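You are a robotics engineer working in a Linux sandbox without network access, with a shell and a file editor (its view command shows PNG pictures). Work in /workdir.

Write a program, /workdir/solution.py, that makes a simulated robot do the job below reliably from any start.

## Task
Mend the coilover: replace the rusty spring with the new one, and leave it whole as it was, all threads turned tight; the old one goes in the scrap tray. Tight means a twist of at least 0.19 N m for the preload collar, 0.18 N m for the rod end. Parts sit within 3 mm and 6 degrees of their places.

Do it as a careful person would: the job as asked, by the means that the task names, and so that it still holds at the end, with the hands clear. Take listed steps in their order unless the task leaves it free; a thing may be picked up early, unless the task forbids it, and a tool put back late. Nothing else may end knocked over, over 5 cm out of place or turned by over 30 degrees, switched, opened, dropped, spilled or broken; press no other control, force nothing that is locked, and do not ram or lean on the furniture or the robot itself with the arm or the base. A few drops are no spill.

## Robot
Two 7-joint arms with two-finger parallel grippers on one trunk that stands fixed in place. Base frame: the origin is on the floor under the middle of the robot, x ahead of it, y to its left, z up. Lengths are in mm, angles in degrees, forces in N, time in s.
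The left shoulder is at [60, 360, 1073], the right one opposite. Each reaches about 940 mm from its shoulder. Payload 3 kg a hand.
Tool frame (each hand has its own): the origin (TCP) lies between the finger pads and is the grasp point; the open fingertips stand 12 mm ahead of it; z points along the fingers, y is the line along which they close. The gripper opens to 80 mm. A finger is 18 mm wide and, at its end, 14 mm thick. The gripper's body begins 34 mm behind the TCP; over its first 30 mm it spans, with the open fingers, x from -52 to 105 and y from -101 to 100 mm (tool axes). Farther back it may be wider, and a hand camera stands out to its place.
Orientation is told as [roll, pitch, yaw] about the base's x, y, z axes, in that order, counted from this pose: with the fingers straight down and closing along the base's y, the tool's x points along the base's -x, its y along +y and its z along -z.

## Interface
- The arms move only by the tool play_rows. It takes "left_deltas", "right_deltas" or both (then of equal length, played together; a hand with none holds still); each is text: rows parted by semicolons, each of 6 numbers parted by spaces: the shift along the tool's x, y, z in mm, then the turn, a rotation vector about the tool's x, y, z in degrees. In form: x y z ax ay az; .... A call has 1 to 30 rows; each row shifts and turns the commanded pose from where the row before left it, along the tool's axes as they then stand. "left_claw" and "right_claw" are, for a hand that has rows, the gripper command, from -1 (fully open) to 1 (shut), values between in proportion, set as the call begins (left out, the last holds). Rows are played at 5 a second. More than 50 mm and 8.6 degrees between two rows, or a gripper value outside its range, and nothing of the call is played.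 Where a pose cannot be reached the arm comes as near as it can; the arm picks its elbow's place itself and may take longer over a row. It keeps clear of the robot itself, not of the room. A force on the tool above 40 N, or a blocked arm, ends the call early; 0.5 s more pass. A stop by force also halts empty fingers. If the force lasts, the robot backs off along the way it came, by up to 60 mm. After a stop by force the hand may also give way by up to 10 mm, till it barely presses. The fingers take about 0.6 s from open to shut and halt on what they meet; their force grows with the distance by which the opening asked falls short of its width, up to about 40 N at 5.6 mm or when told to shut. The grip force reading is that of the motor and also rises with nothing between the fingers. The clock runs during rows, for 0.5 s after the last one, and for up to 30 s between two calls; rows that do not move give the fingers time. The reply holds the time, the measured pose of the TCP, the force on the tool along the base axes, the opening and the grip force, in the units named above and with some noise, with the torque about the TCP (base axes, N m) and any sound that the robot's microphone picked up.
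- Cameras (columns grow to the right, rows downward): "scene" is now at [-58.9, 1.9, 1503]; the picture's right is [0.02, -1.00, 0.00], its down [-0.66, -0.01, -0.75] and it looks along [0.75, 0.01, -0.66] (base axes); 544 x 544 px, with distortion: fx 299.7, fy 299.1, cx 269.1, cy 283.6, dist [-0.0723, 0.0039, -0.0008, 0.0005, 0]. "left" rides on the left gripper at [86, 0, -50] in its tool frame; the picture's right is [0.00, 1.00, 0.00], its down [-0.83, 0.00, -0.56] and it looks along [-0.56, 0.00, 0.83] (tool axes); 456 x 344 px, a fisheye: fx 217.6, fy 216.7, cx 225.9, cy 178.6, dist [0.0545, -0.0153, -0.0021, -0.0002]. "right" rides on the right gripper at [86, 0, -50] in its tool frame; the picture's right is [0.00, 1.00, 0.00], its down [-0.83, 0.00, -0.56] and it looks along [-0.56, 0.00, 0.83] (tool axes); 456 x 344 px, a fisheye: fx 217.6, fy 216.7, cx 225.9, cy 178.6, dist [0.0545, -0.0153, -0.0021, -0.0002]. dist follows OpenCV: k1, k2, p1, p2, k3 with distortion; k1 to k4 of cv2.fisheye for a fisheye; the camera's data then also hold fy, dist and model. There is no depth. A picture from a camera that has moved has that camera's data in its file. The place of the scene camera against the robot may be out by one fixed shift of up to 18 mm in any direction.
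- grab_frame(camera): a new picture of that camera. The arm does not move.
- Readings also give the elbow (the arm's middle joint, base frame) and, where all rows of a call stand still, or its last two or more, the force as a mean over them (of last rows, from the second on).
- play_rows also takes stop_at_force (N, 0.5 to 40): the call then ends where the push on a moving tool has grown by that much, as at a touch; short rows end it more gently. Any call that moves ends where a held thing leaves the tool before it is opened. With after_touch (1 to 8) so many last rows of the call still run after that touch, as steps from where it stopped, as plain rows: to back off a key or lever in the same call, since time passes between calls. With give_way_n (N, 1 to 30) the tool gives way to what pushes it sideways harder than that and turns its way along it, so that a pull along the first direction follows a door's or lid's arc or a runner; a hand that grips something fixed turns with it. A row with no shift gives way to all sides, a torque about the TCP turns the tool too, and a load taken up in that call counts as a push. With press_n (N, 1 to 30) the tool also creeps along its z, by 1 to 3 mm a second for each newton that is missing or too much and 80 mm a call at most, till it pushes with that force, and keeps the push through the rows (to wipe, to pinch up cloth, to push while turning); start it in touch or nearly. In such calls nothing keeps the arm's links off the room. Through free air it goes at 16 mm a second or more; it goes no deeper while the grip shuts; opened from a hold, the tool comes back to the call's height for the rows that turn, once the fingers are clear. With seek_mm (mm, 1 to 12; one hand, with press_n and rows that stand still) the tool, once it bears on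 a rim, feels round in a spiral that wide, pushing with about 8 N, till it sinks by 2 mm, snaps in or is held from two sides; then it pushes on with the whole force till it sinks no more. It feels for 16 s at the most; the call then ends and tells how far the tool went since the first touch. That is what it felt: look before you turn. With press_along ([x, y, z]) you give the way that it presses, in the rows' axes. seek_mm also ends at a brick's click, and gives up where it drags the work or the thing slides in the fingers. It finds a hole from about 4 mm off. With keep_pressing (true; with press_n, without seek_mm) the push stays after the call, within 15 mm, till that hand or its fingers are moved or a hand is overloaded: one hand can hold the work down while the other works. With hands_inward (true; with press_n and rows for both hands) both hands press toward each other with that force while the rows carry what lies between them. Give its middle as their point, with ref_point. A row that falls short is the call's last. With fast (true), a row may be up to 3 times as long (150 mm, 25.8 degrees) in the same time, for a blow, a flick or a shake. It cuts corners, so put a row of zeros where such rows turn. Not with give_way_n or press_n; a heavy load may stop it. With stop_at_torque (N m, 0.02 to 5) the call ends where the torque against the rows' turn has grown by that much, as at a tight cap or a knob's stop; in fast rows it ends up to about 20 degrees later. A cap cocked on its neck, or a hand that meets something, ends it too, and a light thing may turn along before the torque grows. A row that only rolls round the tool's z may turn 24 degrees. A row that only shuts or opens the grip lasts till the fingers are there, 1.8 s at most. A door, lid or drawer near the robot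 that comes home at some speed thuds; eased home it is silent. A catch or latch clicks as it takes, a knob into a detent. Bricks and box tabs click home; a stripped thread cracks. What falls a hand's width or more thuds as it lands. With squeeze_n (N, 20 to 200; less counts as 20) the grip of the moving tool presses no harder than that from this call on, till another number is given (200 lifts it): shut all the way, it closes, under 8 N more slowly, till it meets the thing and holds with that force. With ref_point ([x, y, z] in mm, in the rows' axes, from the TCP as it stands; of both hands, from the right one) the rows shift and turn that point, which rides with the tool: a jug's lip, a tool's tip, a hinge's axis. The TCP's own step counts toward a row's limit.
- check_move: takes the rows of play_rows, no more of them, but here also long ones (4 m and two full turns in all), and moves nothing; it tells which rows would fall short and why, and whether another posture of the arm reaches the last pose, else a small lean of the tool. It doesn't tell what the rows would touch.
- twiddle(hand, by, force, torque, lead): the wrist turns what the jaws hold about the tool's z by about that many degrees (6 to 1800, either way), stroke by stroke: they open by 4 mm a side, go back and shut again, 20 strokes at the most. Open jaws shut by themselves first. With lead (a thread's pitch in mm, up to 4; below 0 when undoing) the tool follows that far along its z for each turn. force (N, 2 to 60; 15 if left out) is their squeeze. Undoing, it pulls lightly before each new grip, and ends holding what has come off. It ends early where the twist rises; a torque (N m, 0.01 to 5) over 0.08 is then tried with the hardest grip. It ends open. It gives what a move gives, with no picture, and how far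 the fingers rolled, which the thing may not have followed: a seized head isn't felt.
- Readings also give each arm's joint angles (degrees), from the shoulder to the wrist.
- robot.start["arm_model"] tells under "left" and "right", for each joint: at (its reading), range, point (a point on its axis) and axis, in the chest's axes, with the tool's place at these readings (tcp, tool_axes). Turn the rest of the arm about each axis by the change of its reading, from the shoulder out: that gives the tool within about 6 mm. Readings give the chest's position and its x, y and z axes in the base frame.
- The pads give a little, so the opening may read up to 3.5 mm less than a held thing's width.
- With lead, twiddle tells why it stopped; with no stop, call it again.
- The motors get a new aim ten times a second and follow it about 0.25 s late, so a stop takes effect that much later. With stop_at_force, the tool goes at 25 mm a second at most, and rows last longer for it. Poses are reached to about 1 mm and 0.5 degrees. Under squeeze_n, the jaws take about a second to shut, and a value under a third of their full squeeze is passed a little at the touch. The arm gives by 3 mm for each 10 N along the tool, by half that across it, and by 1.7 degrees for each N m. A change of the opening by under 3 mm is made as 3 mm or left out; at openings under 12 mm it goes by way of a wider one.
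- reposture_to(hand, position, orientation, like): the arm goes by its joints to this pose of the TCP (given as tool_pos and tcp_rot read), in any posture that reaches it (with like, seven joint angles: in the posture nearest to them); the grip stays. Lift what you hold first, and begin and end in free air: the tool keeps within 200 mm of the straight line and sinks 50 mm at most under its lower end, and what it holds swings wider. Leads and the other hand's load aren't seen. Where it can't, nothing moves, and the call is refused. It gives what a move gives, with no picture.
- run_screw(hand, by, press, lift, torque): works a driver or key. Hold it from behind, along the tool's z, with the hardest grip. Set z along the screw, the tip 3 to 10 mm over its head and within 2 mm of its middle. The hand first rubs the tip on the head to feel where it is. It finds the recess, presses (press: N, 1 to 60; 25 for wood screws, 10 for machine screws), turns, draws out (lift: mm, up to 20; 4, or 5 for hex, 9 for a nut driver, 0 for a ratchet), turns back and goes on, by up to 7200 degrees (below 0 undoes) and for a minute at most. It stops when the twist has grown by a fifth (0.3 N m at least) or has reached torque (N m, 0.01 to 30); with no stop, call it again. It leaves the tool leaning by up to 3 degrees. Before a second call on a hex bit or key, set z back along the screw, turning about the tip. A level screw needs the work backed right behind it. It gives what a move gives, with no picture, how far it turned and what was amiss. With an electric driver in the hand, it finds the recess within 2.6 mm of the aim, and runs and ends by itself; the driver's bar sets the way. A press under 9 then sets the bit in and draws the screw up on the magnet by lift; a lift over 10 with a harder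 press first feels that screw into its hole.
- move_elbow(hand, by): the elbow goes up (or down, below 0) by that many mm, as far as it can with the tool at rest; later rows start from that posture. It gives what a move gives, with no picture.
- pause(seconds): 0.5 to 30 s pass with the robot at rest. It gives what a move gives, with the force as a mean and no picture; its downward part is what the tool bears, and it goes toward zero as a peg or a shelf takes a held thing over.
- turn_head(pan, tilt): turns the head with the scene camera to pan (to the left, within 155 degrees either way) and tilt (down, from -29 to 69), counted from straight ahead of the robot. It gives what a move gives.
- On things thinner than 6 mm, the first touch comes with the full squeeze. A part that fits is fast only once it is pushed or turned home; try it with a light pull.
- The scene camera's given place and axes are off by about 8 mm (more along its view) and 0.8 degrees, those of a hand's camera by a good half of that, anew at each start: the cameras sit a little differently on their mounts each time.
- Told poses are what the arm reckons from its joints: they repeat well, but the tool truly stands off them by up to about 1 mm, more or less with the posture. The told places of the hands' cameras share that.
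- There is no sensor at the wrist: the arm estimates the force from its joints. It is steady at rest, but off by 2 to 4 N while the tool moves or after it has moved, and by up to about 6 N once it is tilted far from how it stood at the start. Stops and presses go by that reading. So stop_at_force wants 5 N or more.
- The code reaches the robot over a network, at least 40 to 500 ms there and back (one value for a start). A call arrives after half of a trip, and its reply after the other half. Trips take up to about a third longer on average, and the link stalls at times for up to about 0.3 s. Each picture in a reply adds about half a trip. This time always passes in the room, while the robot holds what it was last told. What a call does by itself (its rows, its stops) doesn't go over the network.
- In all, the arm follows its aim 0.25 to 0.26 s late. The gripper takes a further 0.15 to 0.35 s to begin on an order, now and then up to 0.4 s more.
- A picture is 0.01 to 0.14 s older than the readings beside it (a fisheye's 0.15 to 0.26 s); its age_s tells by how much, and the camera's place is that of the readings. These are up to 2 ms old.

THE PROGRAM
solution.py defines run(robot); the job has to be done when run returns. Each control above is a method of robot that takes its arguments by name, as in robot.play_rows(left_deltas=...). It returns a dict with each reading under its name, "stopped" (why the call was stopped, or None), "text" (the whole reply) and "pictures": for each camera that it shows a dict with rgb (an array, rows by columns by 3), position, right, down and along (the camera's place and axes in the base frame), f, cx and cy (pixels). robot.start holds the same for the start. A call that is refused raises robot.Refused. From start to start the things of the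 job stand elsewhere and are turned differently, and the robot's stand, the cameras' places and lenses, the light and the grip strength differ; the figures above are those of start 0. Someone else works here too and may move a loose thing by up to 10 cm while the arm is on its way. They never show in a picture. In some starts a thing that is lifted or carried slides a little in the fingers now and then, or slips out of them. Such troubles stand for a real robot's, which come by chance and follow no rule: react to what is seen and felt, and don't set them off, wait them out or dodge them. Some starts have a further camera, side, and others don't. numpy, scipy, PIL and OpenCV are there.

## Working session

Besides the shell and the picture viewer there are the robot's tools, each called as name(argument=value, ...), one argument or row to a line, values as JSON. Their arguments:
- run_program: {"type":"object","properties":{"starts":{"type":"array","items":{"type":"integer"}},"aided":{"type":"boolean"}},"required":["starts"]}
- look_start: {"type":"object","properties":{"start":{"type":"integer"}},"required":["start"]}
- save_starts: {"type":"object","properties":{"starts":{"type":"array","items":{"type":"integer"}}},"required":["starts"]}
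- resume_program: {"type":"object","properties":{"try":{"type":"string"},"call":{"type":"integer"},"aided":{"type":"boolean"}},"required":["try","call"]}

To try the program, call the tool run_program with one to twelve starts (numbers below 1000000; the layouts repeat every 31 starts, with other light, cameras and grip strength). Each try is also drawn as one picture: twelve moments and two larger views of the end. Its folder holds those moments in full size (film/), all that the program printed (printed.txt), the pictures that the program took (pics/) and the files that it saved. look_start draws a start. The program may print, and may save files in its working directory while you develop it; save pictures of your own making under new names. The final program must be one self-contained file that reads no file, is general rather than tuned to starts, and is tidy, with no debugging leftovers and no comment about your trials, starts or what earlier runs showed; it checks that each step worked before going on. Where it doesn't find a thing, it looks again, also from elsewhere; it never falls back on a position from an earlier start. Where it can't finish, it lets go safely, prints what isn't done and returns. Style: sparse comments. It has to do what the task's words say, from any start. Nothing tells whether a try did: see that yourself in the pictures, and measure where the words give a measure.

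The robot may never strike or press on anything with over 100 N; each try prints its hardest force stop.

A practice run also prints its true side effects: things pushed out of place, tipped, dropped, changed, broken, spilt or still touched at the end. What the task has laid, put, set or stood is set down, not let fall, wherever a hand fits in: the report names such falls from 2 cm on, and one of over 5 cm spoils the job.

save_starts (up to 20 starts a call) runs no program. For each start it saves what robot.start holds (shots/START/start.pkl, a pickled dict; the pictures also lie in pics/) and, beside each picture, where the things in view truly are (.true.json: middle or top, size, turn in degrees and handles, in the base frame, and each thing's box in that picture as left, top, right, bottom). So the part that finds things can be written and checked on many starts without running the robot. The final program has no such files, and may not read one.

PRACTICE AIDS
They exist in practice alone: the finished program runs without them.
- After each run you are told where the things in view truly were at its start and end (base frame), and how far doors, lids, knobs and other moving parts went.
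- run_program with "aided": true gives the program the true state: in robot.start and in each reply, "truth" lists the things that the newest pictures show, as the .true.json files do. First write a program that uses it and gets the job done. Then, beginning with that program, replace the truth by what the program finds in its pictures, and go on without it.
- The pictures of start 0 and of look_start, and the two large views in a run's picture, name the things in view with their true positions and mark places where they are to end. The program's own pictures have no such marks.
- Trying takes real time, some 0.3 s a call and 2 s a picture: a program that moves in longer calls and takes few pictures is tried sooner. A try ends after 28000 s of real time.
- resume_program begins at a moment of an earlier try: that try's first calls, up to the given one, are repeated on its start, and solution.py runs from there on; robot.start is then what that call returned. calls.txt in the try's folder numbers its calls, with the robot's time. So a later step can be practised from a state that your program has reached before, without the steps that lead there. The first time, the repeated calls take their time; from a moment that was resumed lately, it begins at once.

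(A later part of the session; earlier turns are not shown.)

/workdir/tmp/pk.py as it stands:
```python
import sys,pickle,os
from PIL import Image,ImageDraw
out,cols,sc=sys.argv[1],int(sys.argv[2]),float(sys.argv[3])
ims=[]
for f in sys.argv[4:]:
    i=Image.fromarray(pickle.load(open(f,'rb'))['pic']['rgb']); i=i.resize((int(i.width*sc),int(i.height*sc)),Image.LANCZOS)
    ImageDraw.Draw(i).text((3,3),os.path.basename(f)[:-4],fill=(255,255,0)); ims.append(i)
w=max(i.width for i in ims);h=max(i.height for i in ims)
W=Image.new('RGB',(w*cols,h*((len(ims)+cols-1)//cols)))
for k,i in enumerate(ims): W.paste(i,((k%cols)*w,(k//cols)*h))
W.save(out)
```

```bash
cd /workdir; d=$(ls -d runs/* | tail -1); sed 's/\.0\b//g' $d/log.txt | cut -c1-220; python3 tmp/pk.py tmp/a.png 3 1.4 $d/0[123]_hand.pkl
```

```text
hand t 2.4 [ 559.6 -129.4 1049.6] yaw 0 F [ 0.2 -1.7 -0.5] Tz 0.03 gap 80 
hand t 9.5 [ 559.8 -159.9 1049.9] yaw 89.9 F [-0.9  1.6  0.1] Tz -0.06 gap 80 
hand t 11.1 [ 559.8 -159.8 1049.9] yaw 89.9 F [-0.9  1.7  0.1] Tz -0.09 gap 12.7 
held_end t 109 [ 808.  -130.1  999.9] yaw 89.7 F [-0.1 -1.6 -2.2] Tz -0.02 gap 11  | rod end [808, -130, 990] 90 0 | damper [808, -130, 850] -87 0
enddown t 117.1 [ 676.7 -558.2  771. ] yaw 89.6 F [-0.9 -1.2  1.4] Tz -0.1 gap 11 : the force on the t | rod end [677, -558, 761] 90 0
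left_end t 121.3 [ 676.  -559.1  820.7] yaw 89.6 F [ 0.9 -0.1 -0.9] Tz 0.03 gap 40.1  | rod end [677, -559, 761] 90 0
left_end t 124.8 [ 676.  -558.9  820.5] yaw -0.2 F [-0.4 -0.7 -1. ] Tz 0.03 gap 40.1  | rod end [677, -559, 761] 90 0
left_seat t 144.2 [ 640.1 -440.6  815.1] yaw -0.1 F [ 0.2 -0.2 -1.3] Tz -0.15 gap 49.8  | top sprin [640, -441, 749] -87 0
up12 t 154.3 [ 807.8 -130.1  929.2] yaw 16.9 F [ 1.6 -1.2 -4.3] Tz -0.16 gap 52.4  | rusty spr [808, -130, 884] -87 0 | spring gu [808, -130, 834] -86 0
wiggled t 159.1 [ 807.7 -129.6  928.4] yaw 17 F [ 1.  -1.7 -2.5] Tz 0.11 gap 52.4  | rusty spr [808, -130, 883] -87 0 | spring gu [808, -130, 832] -87 4
up20 t 160.7 [ 807.7 -129.9  937.1] yaw 16.9 F [ 1.9 -1.4 -4. ] Tz -0.04 gap 52.4  | rusty spr [808, -130, 892] -87 0 | spring gu [808, -131, 822] -87 0
held_rusty t 164.6 [ 806.9 -130.1 1069.6] yaw 16.9 F [ 0.9 -1.3 -3.7] Tz -0.02 gap 52.4  | rusty spr [808, -130, 1024] -87 0 | spring gu [808, -131, 822] -87 0
pre_new t 180.1 [ 716.4 -265.3  890.1] yaw 8 F [ 0.5 -1.5  1.3] Tz 0.06 gap 79.4  | spring [717, -266, 793] -101 0
spring_off t 201.4 [ 811.9 -129.6  917.8] yaw 17 F [-0.1  0.  -0.9] Tz -0.21 gap 53 : the force on the t | spring [812, -130, 873] -92 1 | damper [809, -130, 850] -89 0 | spring gu [810, -130, 823] -88 0
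spring_off t 206 [ 808.9 -127.2  925.7] yaw 17 F [ 1.  -1.2 -0.8] Tz -0.08 gap 53  the force on the to | spring [808, -127, 881] -92 1 | damper [808, -130, 850] -90 0 | spring gu [808, -129, 823] -89 0
spring_off t 210.7 [ 805.1 -129.9  920.1] yaw 16.8 F [ 3.5 -0.8 -2.7] Tz 0.02 gap 53 : the force on the t | spring [806, -130, 875] -92 1 | damper [806, -129, 850] -90 1 | spring gu [806, -129, 823] -90 1
left_new t 216.2 [ 807.9 -129.6  990.2] yaw 16.7 F [ 1.2 -1.2 -2. ] Tz -0.14 gap 80  | spring [809, -129, 872] -92 0 | damper [807, -130, 850] -90 0 | spring gu [808, -129, 822] -90 0
seat_off t 236.3 [ 810.7 -129.9  946.5] yaw 0 F [-1.2  0.   1.5] Tz 0.02 gap 26.8 : the force on the t | top sprin [810, -130, 930] -87 1 | damper [808, -130, 850] -90 1 | spring [810, -130, 873] -91 1
seat_off t 243.1 [ 807.1 -130.2  946.5] yaw 0 F [0.5 0.3 2.9] Tz -0.04 gap 26.8 : the force on the t | top sprin [806, -130, 930] -87 1 | damper [807, -130, 850] -90 1 | spring [807, -130, 873] -91 1
seat_off t 250.1 [ 807.9 -128.9  946.4] yaw 0 F [ 1.  -0.1  1.9] Tz 0.11 gap 26.8 : the force on the t | top sprin [807, -129, 930] -87 1 | damper [807, -130, 850] -90 0 | spring [808, -129, 873] -91 1
seat_off t 256.9 [ 807.8 -129.9  946.3] yaw 0 F [-0.1 -0.2  1.5] Tz 0.07 gap 26.8 : the force on the t | top sprin [807, -130, 930] -87 1 | damper [807, -130, 850] -90 0 | spring [808, -130, 873] -91 1
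left_seat2 t 262.4 [ 807.8 -130.3  989.6] yaw 0 F [-0.1  0.5 -0.2] Tz 0.01 gap 39.7  | top sprin [808, -130, 929] -87 0 | spring [808, -130, 872] -91 0 | damper [808, -130, 850] -90 0
pre_end2 t 267.6 [ 676.4 -559.5  823.9] yaw 89.9 F [ 1.1 -1.5  0.3] Tz 0 gap 39.7  | rod end [677, -559, 761] 90 0
held_end t 280.9 [ 811.8 -130.8  986.3] yaw 90.2 F [-1.5 -0.8 -0.1] Tz 0.18 gap 11  | rod end [812, -130, 973] 90 0 | damper [808, -130, 850] -90 0
end_off t 282.9 [ 812.  -130.8  982.5] yaw 90.2 F [-1.2 -1.1  1.3] Tz 0.23 gap 11  the force on the to | rod end [812, -130, 969] 90 0 | damper [808, -130, 850] -90 0
held_end t 285.3 [ 807.9 -132.9  986.3] yaw 90.2 F [ 0.3 -0.3 -1.6] Tz 0.02 gap 11  | rod end [808, -132, 973] 90 0 | damper [808, -130, 850] -90 0
end_off t 287.2 [ 808.1 -133.   981.2] yaw 90.2 F [ 0.5 -0.1  1.7] Tz 0.04 gap 11  the force on the to | rod end [808, -131, 968] 90 0 | damper [808, -131, 850] -90 0
held_end t 289.7 [ 806.1 -130.2  985.9] yaw 90.2 F [ 0.9 -1.1 -1.6] Tz 0.04 gap 11  | rod end [806, -128, 973] 90 0 | damper [807, -131, 850] -90 0
end_off t 291.6 [ 805.9 -130.3  982.5] yaw 90.2 F [ 0.  -0.5  0.1] Tz 0.1 gap 11  the force on the to | rod end [806, -128, 969] 90 0 | damper [807, -131, 850] -90 0
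held_end t 293.9 [ 808.1 -128.4  985.9] yaw 90.2 F [-0.3 -1.4 -1.4] Tz 0.01 gap 11  | rod end [808, -126, 973] 90 0 | damper [807, -131, 850] -90 0
end_off t 295.9 [ 808.3 -128.2  982.8] yaw 90.2 F [ 0.  -1.1  0.1] Tz 0.03 gap 11  the force on the to | rod end [808, -126, 969] 90 0 | damper [807, -131, 850] -90 0
held_end t 298.2 [ 808.  -130.5  985.6] yaw 90.2 F [-0.4  0.6 -1.1] Tz 0.19 gap 11  | rod end [808, -128, 972] 90 0 | damper [807, -131, 850] -90 0
end_off t 300.1 [ 808.  -130.8  982.4] yaw 90.2 F [ 0.  -0.5  1.1] Tz 0.08 gap 11  the force on the to | rod end [808, -128, 969] 90 0 | damper [807, -131, 850] -90 0
first t 304.3 [ 807.7 -128.6  980.8] yaw -89.4 F [ 1.1  0.4 -1. ] Tz 0.11 gap 11  | rod end [808, -131, 967] -89 0
tight0 t 379.5 [ 807.7 -129.7  973.1] yaw -90.1 F [-0.1 -0.7  0.4] Tz -0.2 gap 11  | rod end [808, -130, 960] 90 0 | damper [808, -130, 850] -93 0 | top sprin [808, -130, 929] -98 0
tight1 t 387.5 [ 807.8 -129.5  973.5] yaw 41.5 F [ 1.8 -0.1  0. ] Tz -0.08 gap 11  the torque grew by  | rod end [808, -130, 960] 41 0 | damper [808, -130, 850] -91 0 | top sprin [808, -130, 929] -97 0
    39.6 0.15 11
    37.8 0.26 11
    35.8 0.27 11
    33.4 0.17 11
    31.7 0.18 11
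    29.5 0.25 11
    27.9 0.32 11
    25.7 0.42 11
released t 397.1 [ 807.7 -129.6  973.5] yaw 25.2 F [-0.3 -1.9  0.8] Tz 0.24 gap 40.1  | rod end [808, -130, 960] 26 0 | damper [808, -130, 850] -93 0 | top sprin [808, -130, 929] -99 0
off t 492.5 [ 807.5 -129.9  987.9] yaw 89.8 F [ 0.4 -0.1 -2.3] Tz -0.09 gap 10.4  | rod end [808, -131, 972] -90 0 | damper [808, -130, 850] -87 0
on t 494.5 [ 807.9 -129.7  983.7] yaw 89.8 F [ 0.  -0.6  1.2] Tz 0 gap 10.4  the force on the to | rod end [808, -130, 968] -90 0 | damper [808, -130, 850] -87 0
first t 498.6 [ 808.  -130.2  983. ] yaw -90.3 F [-0.5 -1.1  2.7] Tz 0.21 gap 10.4  | rod end [808, -130, 967] 90 0
tight0 t 573 [ 807.8 -130.   973.7] yaw -90 F [-0.1 -1.4  0.1] Tz 0.12 gap 11  | rod end [808, -130, 960] -90 0 | damper [808, -130, 850] -93 0 | top sprin [808, -130, 929] -99 0
tight1 t 581.2 [ 807.6 -130.1  973.7] yaw 22.3 F [-0.9 -1.3  0.1] Tz -0.19 gap 11 : the torque grew by | rod end [808, -130, 960] -158 0 | damper [808, -131, 850] -91 0 | top sprin [809, -130, 929] -97 0
    20.5 -0.11 11
    18.9 0.19 11
    16.9 0.12 11
    14.9 0.25 11
    12.9 0.33 11
    11 0.47 11
    9.1 0.25 11
    7.1 0.37 11
released t 590.9 [ 807.2 -129.7  973.7] yaw 6.6 F [ 0.2 -0.4 -0.3] Tz 0.08 gap 40.1  | rod end [808, -130, 960] -173 0 | damper [808, -130, 850] -93 0 | top sprin [808, -130, 929] -100 0
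off t 680 [ 808.4 -129.9  987.3] yaw 90 F [ 0.3 -0.8 -1.6] Tz -0.05 gap 10.4  | rod end [809, -130, 970] 90 0 | damper [808, -130, 850] -87 0
on t 682 [ 808.3 -129.9  984.6] yaw 90 F [ 0.8 -1.4 -0.2] Tz 0 gap 10.4  the force on the to | rod end [809, -130, 968] 90 0 | damper [808, -130, 850] -89 0
first t 686.1 [ 807.9 -130.1  984.1] yaw -90.2 F [-0.1  0.8  2.2] Tz 0.23 gap 10.4  | rod end [808, -131, 967] -90 0
tight0 t 760 [ 807.9 -130.2  974.9] yaw -89.9 F [0.8 0.6 0.2] Tz -0.1 gap 11  | rod end [808, -130, 960] 90 0 | damper [808, -131, 850] -93 0 | top sprin [808, -130, 929] -98 0
tight1 t 767.8 [ 807.2 -130.1  975.3] yaw 51.7 F [ 1.2 -0.8  0. ] Tz 0.05 gap 11  the torque grew by  | rod end [808, -130, 960] 52 0 | damper [808, -130, 850] -91 0 | top sprin [808, -130, 929] -96 0
    49.9 0.06 11
    47.9 0.2 11
    46.1 0.17 11
    44.4 0.26 11
    42 0.18 11
    40.3 0.13 11
    38.2 0.25 11
    36.2 0.29 11
released t 777.3 [ 807.7 -130.3  975.2] yaw 35.8 F [-0.1 -0.5  1.1] Tz 0.12 gap 40.1  | rod end [808, -131, 960] 36 0 | damper [808, -131, 850] -93 0 | top sprin [808, -130, 929] -99 0
```

View /workdir/tmp/a.png

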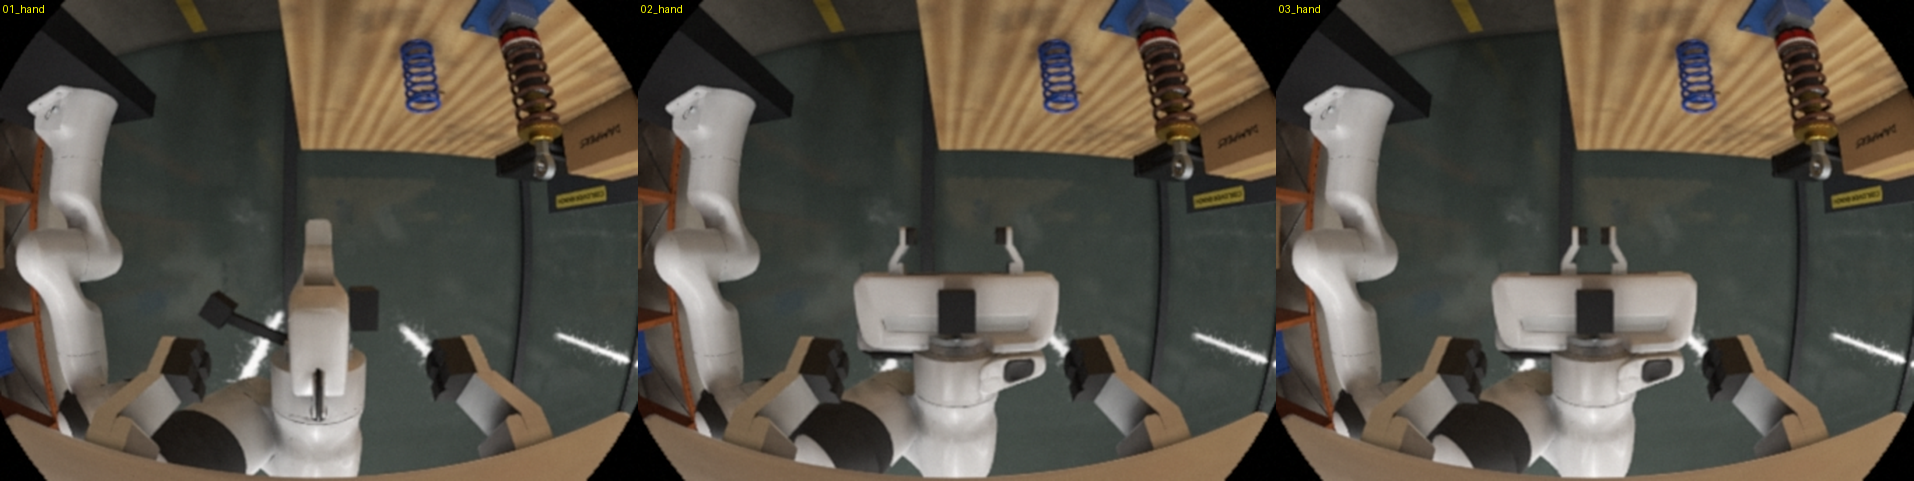

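```bash
cd /workdir && ls && cat tmp/base.py && nproc && free -g
```

```text
pics
runs
shots
solution.py
start0
tmp
import numpy as np, cv2, pickle
from scipy.spatial.transform import Rotation as Rot
DOWN = np.diag([-1.0, 1.0, -1.0])
def rpy_to_R(rpy): return Rot.from_euler('xyz', rpy, degrees=True).as_matrix() @ DOWN
def aim(yaw, lean=0.0):
    return rpy_to_R([0, -lean, yaw])
class Arm:
    def __init__(s, robot, hand):
        s.robot, s.hand = robot, hand
        s.take(robot.start); s.sync()
    def take(s, r):
        h = s.hand; s.r = r
        s.p = np.array(r[h+'_tool_pos'], float); s.R = rpy_to_R(r[h+'_tcp_rot'])
        s.F = np.array(r[h+'_contact_force']); s.T = np.array(r[h+'_ft_torque']); s.gap = r[h+'_finger_gap']; s.q = r[h+'_joint angles']
        return r
    def sync(s): s.cp, s.cR = s.p.copy(), s.R.copy()
    def show(s, tag=''):
        print(tag, 't', s.r['time'], 'p', s.p, 'rpy', s.r[s.hand+'_tcp_rot'], 'F', s.r.get(s.hand+'_mean force', s.F), 'T', s.T, 'gap', s.gap, s.r[s.hand+'_finger_force'], 'stop', s.r['stopped'])
        extra = [l for l in s.r['text'].split('\n') if not l.startswith(('left_','right_','chest','head','time','right joints'))]
        if extra: print('    ', extra)
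    def rows(s, p, R, step=40, astep=8):
        rv = Rot.from_matrix(s.cR.T @ R).as_rotvec()
        n = int(max(1, np.ceil(np.linalg.norm(p-s.cp)/step), np.ceil(np.degrees(np.linalg.norm(rv))/astep)))
        out = []; Rc = s.cR
        for i in range(n):
            out.append(np.r_[Rc.T @ (p-s.cp)/n, np.degrees(rv)/n]); Rc = Rc @ Rot.from_rotvec(rv/n).as_matrix()
        return out
    def play(s, rows, claw=None, **kw):
        kw[s.hand+'_deltas'] = '; '.join(' '.join('%.3f' % v for v in r) for r in rows)
        if claw is not None: kw[s.hand+'_claw'] = claw
        return s.take(s.robot.play_rows(**kw))
    def move(s, p, R=None, step=40, astep=8, still=0, **kw):
        p = np.array(p, float); R = s.cR if R is None else R
        rows = s.rows(p, R, step, astep) + [np.zeros(6)]*still
        for i in range(0, len(rows), 30):
            r = s.play(rows[i:i+30], **kw)
            if r['stopped']:
                s.sync(); return r
        s.cp, s.cR = p, R
        return r
    def grip(s, gap, n=3, **kw):
        return s.play([np.zeros(6)]*n, claw=float(np.clip(1-gap/40, -1, 1)), **kw)
    def look(s, name=None, cam=None):
        cam = cam or s.hand
        r = s.robot.grab_frame(camera=cam)
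        pic = r['pictures'][cam]
        if name:
            pickle.dump(dict(pic=pic, truth=r.get('truth'), p=s.p, R=s.R, gap=s.gap), open(name+'.pkl', 'wb'))
        s.truth = {t['name']: t for t in (r.get('truth') or [])} if not isinstance(r.get('truth'), dict) else r.get('truth')
        return pic
    def tr(s, *names, cam=None):
        s.look(cam=cam)
        for n in names:
            t = s.truth.get(n)
            print('    TRUE', n, t and (t['centre'], t['yaw'], t['tilt'], t['foot_top_z']))
    def mean(s, n=3):
        r = s.play([np.zeros(6)]*n); return np.array(r[s.hand+'_mean force'])
    def spin(s, deg, dz=0.0, per=20, still=0, **kw):
        n = int(np.ceil(abs(deg)/per))
        r = s.play([np.array([0,0,-dz/n,0,0,-deg/n])]*n + [np.zeros(6)]*still, **kw)
        if r['stopped']: s.sync()
        else:
            s.cp = s.cp - s.cR[:,2]*dz; s.cR = s.cR @ Rot.from_euler('z', -deg, degrees=True).as_matrix()
        return r
2
               total        used        free      shared  buff/cache   available
Mem:               3           0           3           0           0           3
Swap:              0           0           0
```

```bash
cd /workdir && cat tmp/aided1.py && cat tmp/pk.py && cat tmp/brief.py && ls runs && ls runs/009_start10
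```

```text
import numpy as np, cv2, pickle
from scipy.spatial.transform import Rotation as Rot
DOWN = np.diag([-1.0, 1.0, -1.0])
def rpy_to_R(rpy): return Rot.from_euler('xyz', rpy, degrees=True).as_matrix() @ DOWN
def aim(yaw, lean=0.0):
    return rpy_to_R([0, -lean, yaw])
class Arm:
    def __init__(s, robot, hand):
        s.robot, s.hand = robot, hand
        s.take(robot.start); s.sync()
    def take(s, r):
        h = s.hand; s.r = r
        s.p = np.array(r[h+'_tool_pos'], float); s.R = rpy_to_R(r[h+'_tcp_rot'])
        s.F = np.array(r[h+'_contact_force']); s.T = np.array(r[h+'_ft_torque']); s.gap = r[h+'_finger_gap']; s.q = r[h+'_joint angles']
        return r
    def sync(s): s.cp, s.cR = s.p.copy(), s.R.copy()
    def show(s, tag=''):
        print(tag, 't', s.r['time'], 'p', s.p, 'rpy', s.r[s.hand+'_tcp_rot'], 'F', s.r.get(s.hand+'_mean force', s.F), 'T', s.T, 'gap', s.gap, s.r[s.hand+'_finger_force'], 'stop', s.r['stopped'])
        extra = [l for l in s.r['text'].split('\n') if not l.startswith(('left_','right_','chest','head','time','right joints'))]
        if extra: print('    ', extra)
    def rows(s, p, R, step=40, astep=8):
        rv = Rot.from_matrix(s.cR.T @ R).as_rotvec()
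        n = int(max(1, np.ceil(np.linalg.norm(p-s.cp)/step), np.ceil(np.degrees(np.linalg.norm(rv))/astep)))
        out = []; Rc = s.cR
        for i in range(n):
            out.append(np.r_[Rc.T @ (p-s.cp)/n, np.degrees(rv)/n]); Rc = Rc @ Rot.from_rotvec(rv/n).as_matrix()
        return out
    def play(s, rows, claw=None, **kw):
        kw[s.hand+'_deltas'] = '; '.join(' '.join('%.3f' % v for v in r) for r in rows)
        if claw is not None: kw[s.hand+'_claw'] = claw
        return s.take(s.robot.play_rows(**kw))
    def move(s, p, R=None, step=40, astep=8, still=0, **kw):
        p = np.array(p, float); R = s.cR if R is None else R
        rows = s.rows(p, R, step, astep) + [np.zeros(6)]*still
        for i in range(0, len(rows), 30):
            r = s.play(rows[i:i+30], **kw)
            if r['stopped']:
                s.sync(); return r
        s.cp, s.cR = p, R
        return r
    def grip(s, gap, n=3, **kw):
        return s.play([np.zeros(6)]*n, claw=float(np.clip(1-gap/40, -1, 1)), **kw)
    def look(s, name=None, cam=None):
        cam = cam or s.hand
        r = s.robot.grab_frame(camera=cam)
        pic = r['pictures'][cam]
        if name:
            pickle.dump(dict(pic=pic, truth=r.get('truth'), p=s.p, R=s.R, gap=s.gap), open(name+'.pkl', 'wb'))
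        s.truth = {t['name']: t for t in (r.get('truth') or [])} if not isinstance(r.get('truth'), dict) else r.get('truth')
        return pic
    def tr(s, *names, cam=None):
        s.look(cam=cam)
        for n in names:
            t = s.truth.get(n)
            print('    TRUE', n, t and (t['centre'], t['yaw'], t['tilt'], t['foot_top_z']))
    def mean(s, n=3):
        r = s.play([np.zeros(6)]*n); return np.array(r[s.hand+'_mean force'])
    def spin(s, deg, dz=0.0, per=20, still=0, **kw):
        n = int(np.ceil(abs(deg)/per))
        r = s.play([np.array([0,0,-dz/n,0,0,-deg/n])]*n + [np.zeros(6)]*still, **kw)
        if r['stopped']: s.sync()
        else:
            s.cp = s.cp - s.cR[:,2]*dz; s.cR = s.cR @ Rot.from_euler('z', -deg, degrees=True).as_matrix()
        return r
SH = np.array([60,-360,1073.])
def reach(p,R):
    d = np.array(p)-207*R[:,2]-SH; a = d@R[:,2]; r = np.linalg.norm(d-a*R[:,2])
    return np.hypot(a, r-88)
def az(p): return np.degrees(np.arctan2(p[1]-SH[1], p[0]-SH[0]))
Z = np.array([0,0,1.]); O = np.zeros(6)
def run(robot):
    a = Arm(robot, 'right')
    T = {t['name']: t for t in robot.start['truth']}
    cnt = [0]
    def see(tag, *names, cam=None):
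        cnt[0] += 1
        a.look('%02d_%s' % (cnt[0], tag), cam); T.update(a.truth)
        for n in names:
            t = a.truth.get(n)
            print('    TRUE', tag, n, t and (t['centre'], t['yaw'], t['tilt'], t['foot_top_z'], 'rel', np.round(np.array(t['centre'])-a.p,1)))
    c = np.array(T['damper']['centre'][:2]+[0.])
    a.move([620,-250,1130], aim(0,0), still=2); see('survey', 'spring','peg board','scrap tray')
    y = az(c); u = np.array([np.cos(np.radians(y)), np.sin(np.radians(y)), 0])
    a.move(c-40*u+1020*Z, aim(y,25), still=2); see('cal')
    a.move(c+1005*Z, aim(0,0), still=2); see('cal')
    a.spin(90, still=2); see('cal')
    a.spin(90, still=2); see('cal')
    a.spin(-270, per=23, still=2, claw=0); see('cal')
    a.move(c+969*Z, step=15, still=2); see('pre_end')
    a.grip(0, n=1); a.show('grip'); see('held_end','rod end')
    for k in range(13):
        if k:
            a.play([O]*2+[[0,0,0,0,0,22.5]]*8, claw=0)
        a.play([O]*3+[[0,0,-0.625/8,0,0,-22.5]]*8, claw=1); a.cp = a.cp+0.625*Z
        if k%4==0: a.show('turn')
    a.cR = aim(90,0)
    a.move(a.cp+20*Z, step=5, still=2); a.show('off'); see('held_end','rod end','damper')
    peg = c+[-15,-290,0]
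    sp = np.array(T['spring']['centre'][:2]+[0.])
    d = sp-peg; yw = np.degrees(np.arctan2(d[1],d[0]))
    a.move(peg+1000*Z, aim(yw,0), still=2); see('peg_far','rod end','spring','peg board')
    a.move(peg+850*Z, still=2); see('peg','rod end')
    a.move(peg+795*Z, still=3); a.show('over peg'); see('peg','rod end')
    a.move(peg+772*Z, step=2, stop_at_force=6); a.show('on peg'); see('onpeg','rod end','peg board')
    a.grip(40, n=1); a.move(a.cp+50*Z, step=15, still=2); see('left_end','rod end')
    peg_pose = a.cp-50*Z, a.cR
    a.move(peg+1000*Z); a.move(c+985*Z, aim(0,0), still=2); see('pre_seat','top spring seat')
    a.move(c+944.5*Z, step=10, still=3); a.show('at seat'); a.grip(0, n=1); a.show('grip seat'); see('held_seat','top spring seat')
    a.move(c+990*Z, step=6, still=2); a.show('seat up'); see('held_seat','top spring seat','damper')
    spot = np.array([620,-480.,0])
    a.move(spot+990*Z, still=2); see('held_seat','top spring seat','spring')
    a.move(spot+775*Z, still=2); see('held_seat','top spring seat')
    a.move(spot+755*Z, step=2, stop_at_force=6); a.show('seat down')
    a.grip(50, n=1); seat_pose = a.cp.copy(), a.cR
    a.move(a.cp+50*Z, step=15, still=2); see('left_seat','top spring seat')
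    a.move(spot+1010*Z, claw=-1); a.move(c+990*Z, aim(y,10), still=2); see('pre_rusty','rusty spring')
    a.move(c+975*Z, aim(y,35), still=2); see('pre_rusty')
    a.move(c+917*Z, step=12, still=3); a.show('at rusty'); a.grip(0, n=1); a.show('grip rusty'); see('held_rusty','rusty spring')
    a.move(c+1070*Z, step=10, still=2); a.show('rusty up'); see('held_rusty','rusty spring','damper','spring guide','bump stop')
    tr = np.array(T['scrap']['top'][:2]+[0.])+[-5,-25,0]
    a.move(tr+1070*Z-30*u, aim(az(tr),35), still=2); see('held_rusty','rusty spring','scrap tray')
    a.move(tr+900*Z); a.move(tr+860*Z, still=2); see('held_rusty','rusty spring','scrap tray')
    a.move(tr+830*Z, step=3, stop_at_force=6); a.show('rusty down')
    a.grip(80, n=1); a.move(a.cp+50*Z, step=15, still=2); see('left_rusty','rusty spring')
    a.move(tr+1030*Z-30*u); a.move(c+1000*Z, aim(y,10), still=2); see('bare','damper','spring guide','bump stop','spring')
    for k in range(3):
        sp = np.array(T['spring']['centre'][:2]+[0.]); ys = az(sp); us = np.array([np.cos(np.radians(ys)), np.sin(np.radians(ys)), 0])
        lean = next((l for l in range(30,66,5) if reach(sp+838*Z, aim(ys,l))<708), 55)
        if k==0: a.move(sp+1010*Z-40*us, aim(ys,lean), still=2); see('pre_new','spring')
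        elif k==1: a.move(sp+890*Z, aim(ys,lean), still=2); a.show('over new'); see('pre_new','spring')
        else: a.move(sp+880*Z, aim(ys,lean), still=2)
    a.move(sp+838*Z, step=12, still=2); a.show('at new'); a.grip(0, n=1); a.show('grip new'); see('held_new','spring')
    a.move(sp+880*Z, step=10, still=2); see('held_new','spring')
    a.move(sp+1075*Z-20*us); a.move(c+1075*Z, aim(y,lean), still=2); a.show('new over'); see('held_new','spring')
    a.move(c+945*Z, step=10, still=2, stop_at_force=8); a.show('new mid'); see('held_new','spring','damper')
    a.move(c+910*Z, step=2, stop_at_force=6); a.show('new down'); see('held_new','spring','damper')
    a.grip(80, n=1); a.move(c+975*Z, step=15); a.move(c+990*Z, aim(y,5), still=2); see('left_new','spring','damper')
    a.move(spot+990*Z, seat_pose[1]); a.move(seat_pose[0]+50*Z, still=2, claw=-0.25); see('pre_seat2','top spring seat')
    a.move(seat_pose[0]+0.3*Z, step=12, still=2); a.grip(0, n=1); a.show('grip seat'); see('held_seat','top spring seat')
    a.move(spot+995*Z); a.move(c+995*Z); a.move(c+980*Z, still=2); see('held_seat','top spring seat','damper')
    a.move(c+938*Z, step=2, stop_at_force=6); a.show('seat on'); see('held_seat','top spring seat','damper')
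    a.grip(40, n=1); a.move(c+990*Z, step=15, still=2); see('left_seat2','top spring seat','spring','damper')
    a.move(peg+1000*Z, peg_pose[1]); a.move(peg_pose[0]+50*Z, still=2); see('pre_end2','rod end')
    a.move(peg_pose[0], step=12, still=2); a.grip(0, n=1); a.show('grip end'); see('held_end','rod end')
    a.move(a.cp+20*Z, step=5); a.move(peg+1000*Z); a.move(c+1000*Z, aim(90,0)); a.move(c+985*Z, still=2); see('held_end','rod end','damper')
    a.move(c+970*Z, step=1.5, stop_at_force=6); a.show('end on'); see('held_end','rod end','damper')
    a.move(a.cp-1*Z, aim(90,0), still=2); a.show('pressed')
    for k in range(11):
        a.play([O]*3+[[0,0,0.625/8,0,0,22.5]]*8, claw=1)
        a.play([O]*2+[[0,0,-1/8*(k==0),0,0,-22.5]]*8, claw=0)
    a.sync()
    for k in range(4):
        a.grip(0,n=1)
        r=a.spin(-180,dz=-0.5,per=8,stop_at_torque=0.35); a.show('tight%d'%k); see('held_end','rod end','damper')
        if r['stopped']: break
        a.grip(40,n=1); a.spin(180,per=23)
    a.grip(40, n=1); a.show('released'); a.move(c+1005*Z, step=15, still=2); see('done','rod end','damper','top spring seat','spring')
    a.move(c-100*u+1050*Z, aim(0,10), still=2); see('done'); see('scene', cam='scene')
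import sys,pickle,os
from PIL import Image,ImageDraw
out,cols,sc=sys.argv[1],int(sys.argv[2]),float(sys.argv[3])
ims=[]
for f in sys.argv[4:]:
    i=Image.fromarray(pickle.load(open(f,'rb'))['pic']['rgb']); i=i.resize((int(i.width*sc),int(i.height*sc)),Image.LANCZOS)
    ImageDraw.Draw(i).text((3,3),os.path.basename(f)[:-4],fill=(255,255,0)); ims.append(i)
w=max(i.width for i in ims);h=max(i.height for i in ims)
W=Image.new('RGB',(w*cols,h*((len(ims)+cols-1)//cols)))
for k,i in enumerate(ims): W.paste(i,((k%cols)*w,(k//cols)*h))
W.save(out)
import sys,pickle,glob,os,numpy as np
from scipy.spatial.transform import Rotation as Rot
for d in sys.argv[1:]:
    print('==',d); last={}
    for f in sorted(glob.glob(d+'/*.pkl')):
        x=pickle.load(open(f,'rb')); out=[]
        for t in x['truth']:
            if 'centre' not in t or t['name'] in('leaflet','preload collar'): continue
            c=np.array(t['centre']); rel=x['R'].T@(c-x['p']); n=t['name']
            if n in last:
                c0,r0,t0=last[n]
                if (np.linalg.norm(c-c0)>2.9 and np.linalg.norm(rel-r0)>1.9) or abs(t['tilt']-t0)>1:
                    out.append('%s %s tilt %d%s'%(n,c.astype(int),t['tilt'],' rel '+str(np.round(rel).astype(int)) if np.linalg.norm(rel)<110 else ''))
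            last[n]=(c,rel,t['tilt'])
        if out: print(os.path.basename(f)[:-4],'gap',x['gap'],'; '.join(out))
002_start0
003_start0
004_start0
005_start0
006_start0
007_start0
007_start15
008_start7
009_start1
009_start10
009_start11
009_start13
009_start2
009_start4
009_start6
010_start1
011_start1
012_start1
013_start13
01_survey.pkl
02_cal.pkl
03_cal.pkl
04_cal.pkl
05_cal.pkl
06_cal.pkl
07_pre_end.pkl
08_held_end.pkl
09_held_end.pkl
10_peg_far.pkl
11_peg.pkl
12_peg.pkl
13_onpeg.pkl
14_left_end.pkl
15_pre_seat.pkl
16_held_seat.pkl
17_held_seat.pkl
18_held_seat.pkl
19_held_seat.pkl
20_left_seat.pkl
21_pre_rusty.pkl
22_pre_rusty.pkl
23_held_rusty.pkl
24_held_rusty.pkl
25_held_rusty.pkl
26_held_rusty.pkl
27_left_rusty.pkl
28_bare.pkl
29_pre_new.pkl
30_pre_new.pkl
31_held_new.pkl
32_held_new.pkl
33_held_new.pkl
34_held_new.pkl
35_held_new.pkl
36_left_new.pkl
37_pre_seat2.pkl
38_held_seat.pkl
39_held_seat.pkl
40_held_seat.pkl
41_left_seat2.pkl
42_pre_end2.pkl
43_held_end.pkl
44_held_end.pkl
45_held_end.pkl
46_held_end.pkl
47_held_end.pkl
48_done.pkl
49_done.pkl
50_scene.pkl
calls.txt
film
film.png
pics
printed.txt
solution.py
```

```bash
cd /workdir && python3 tmp/pk.py tmp/m.png 3 1.4 runs/009_start10/0[1-9]*.pkl
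```

```text
(no output)
```

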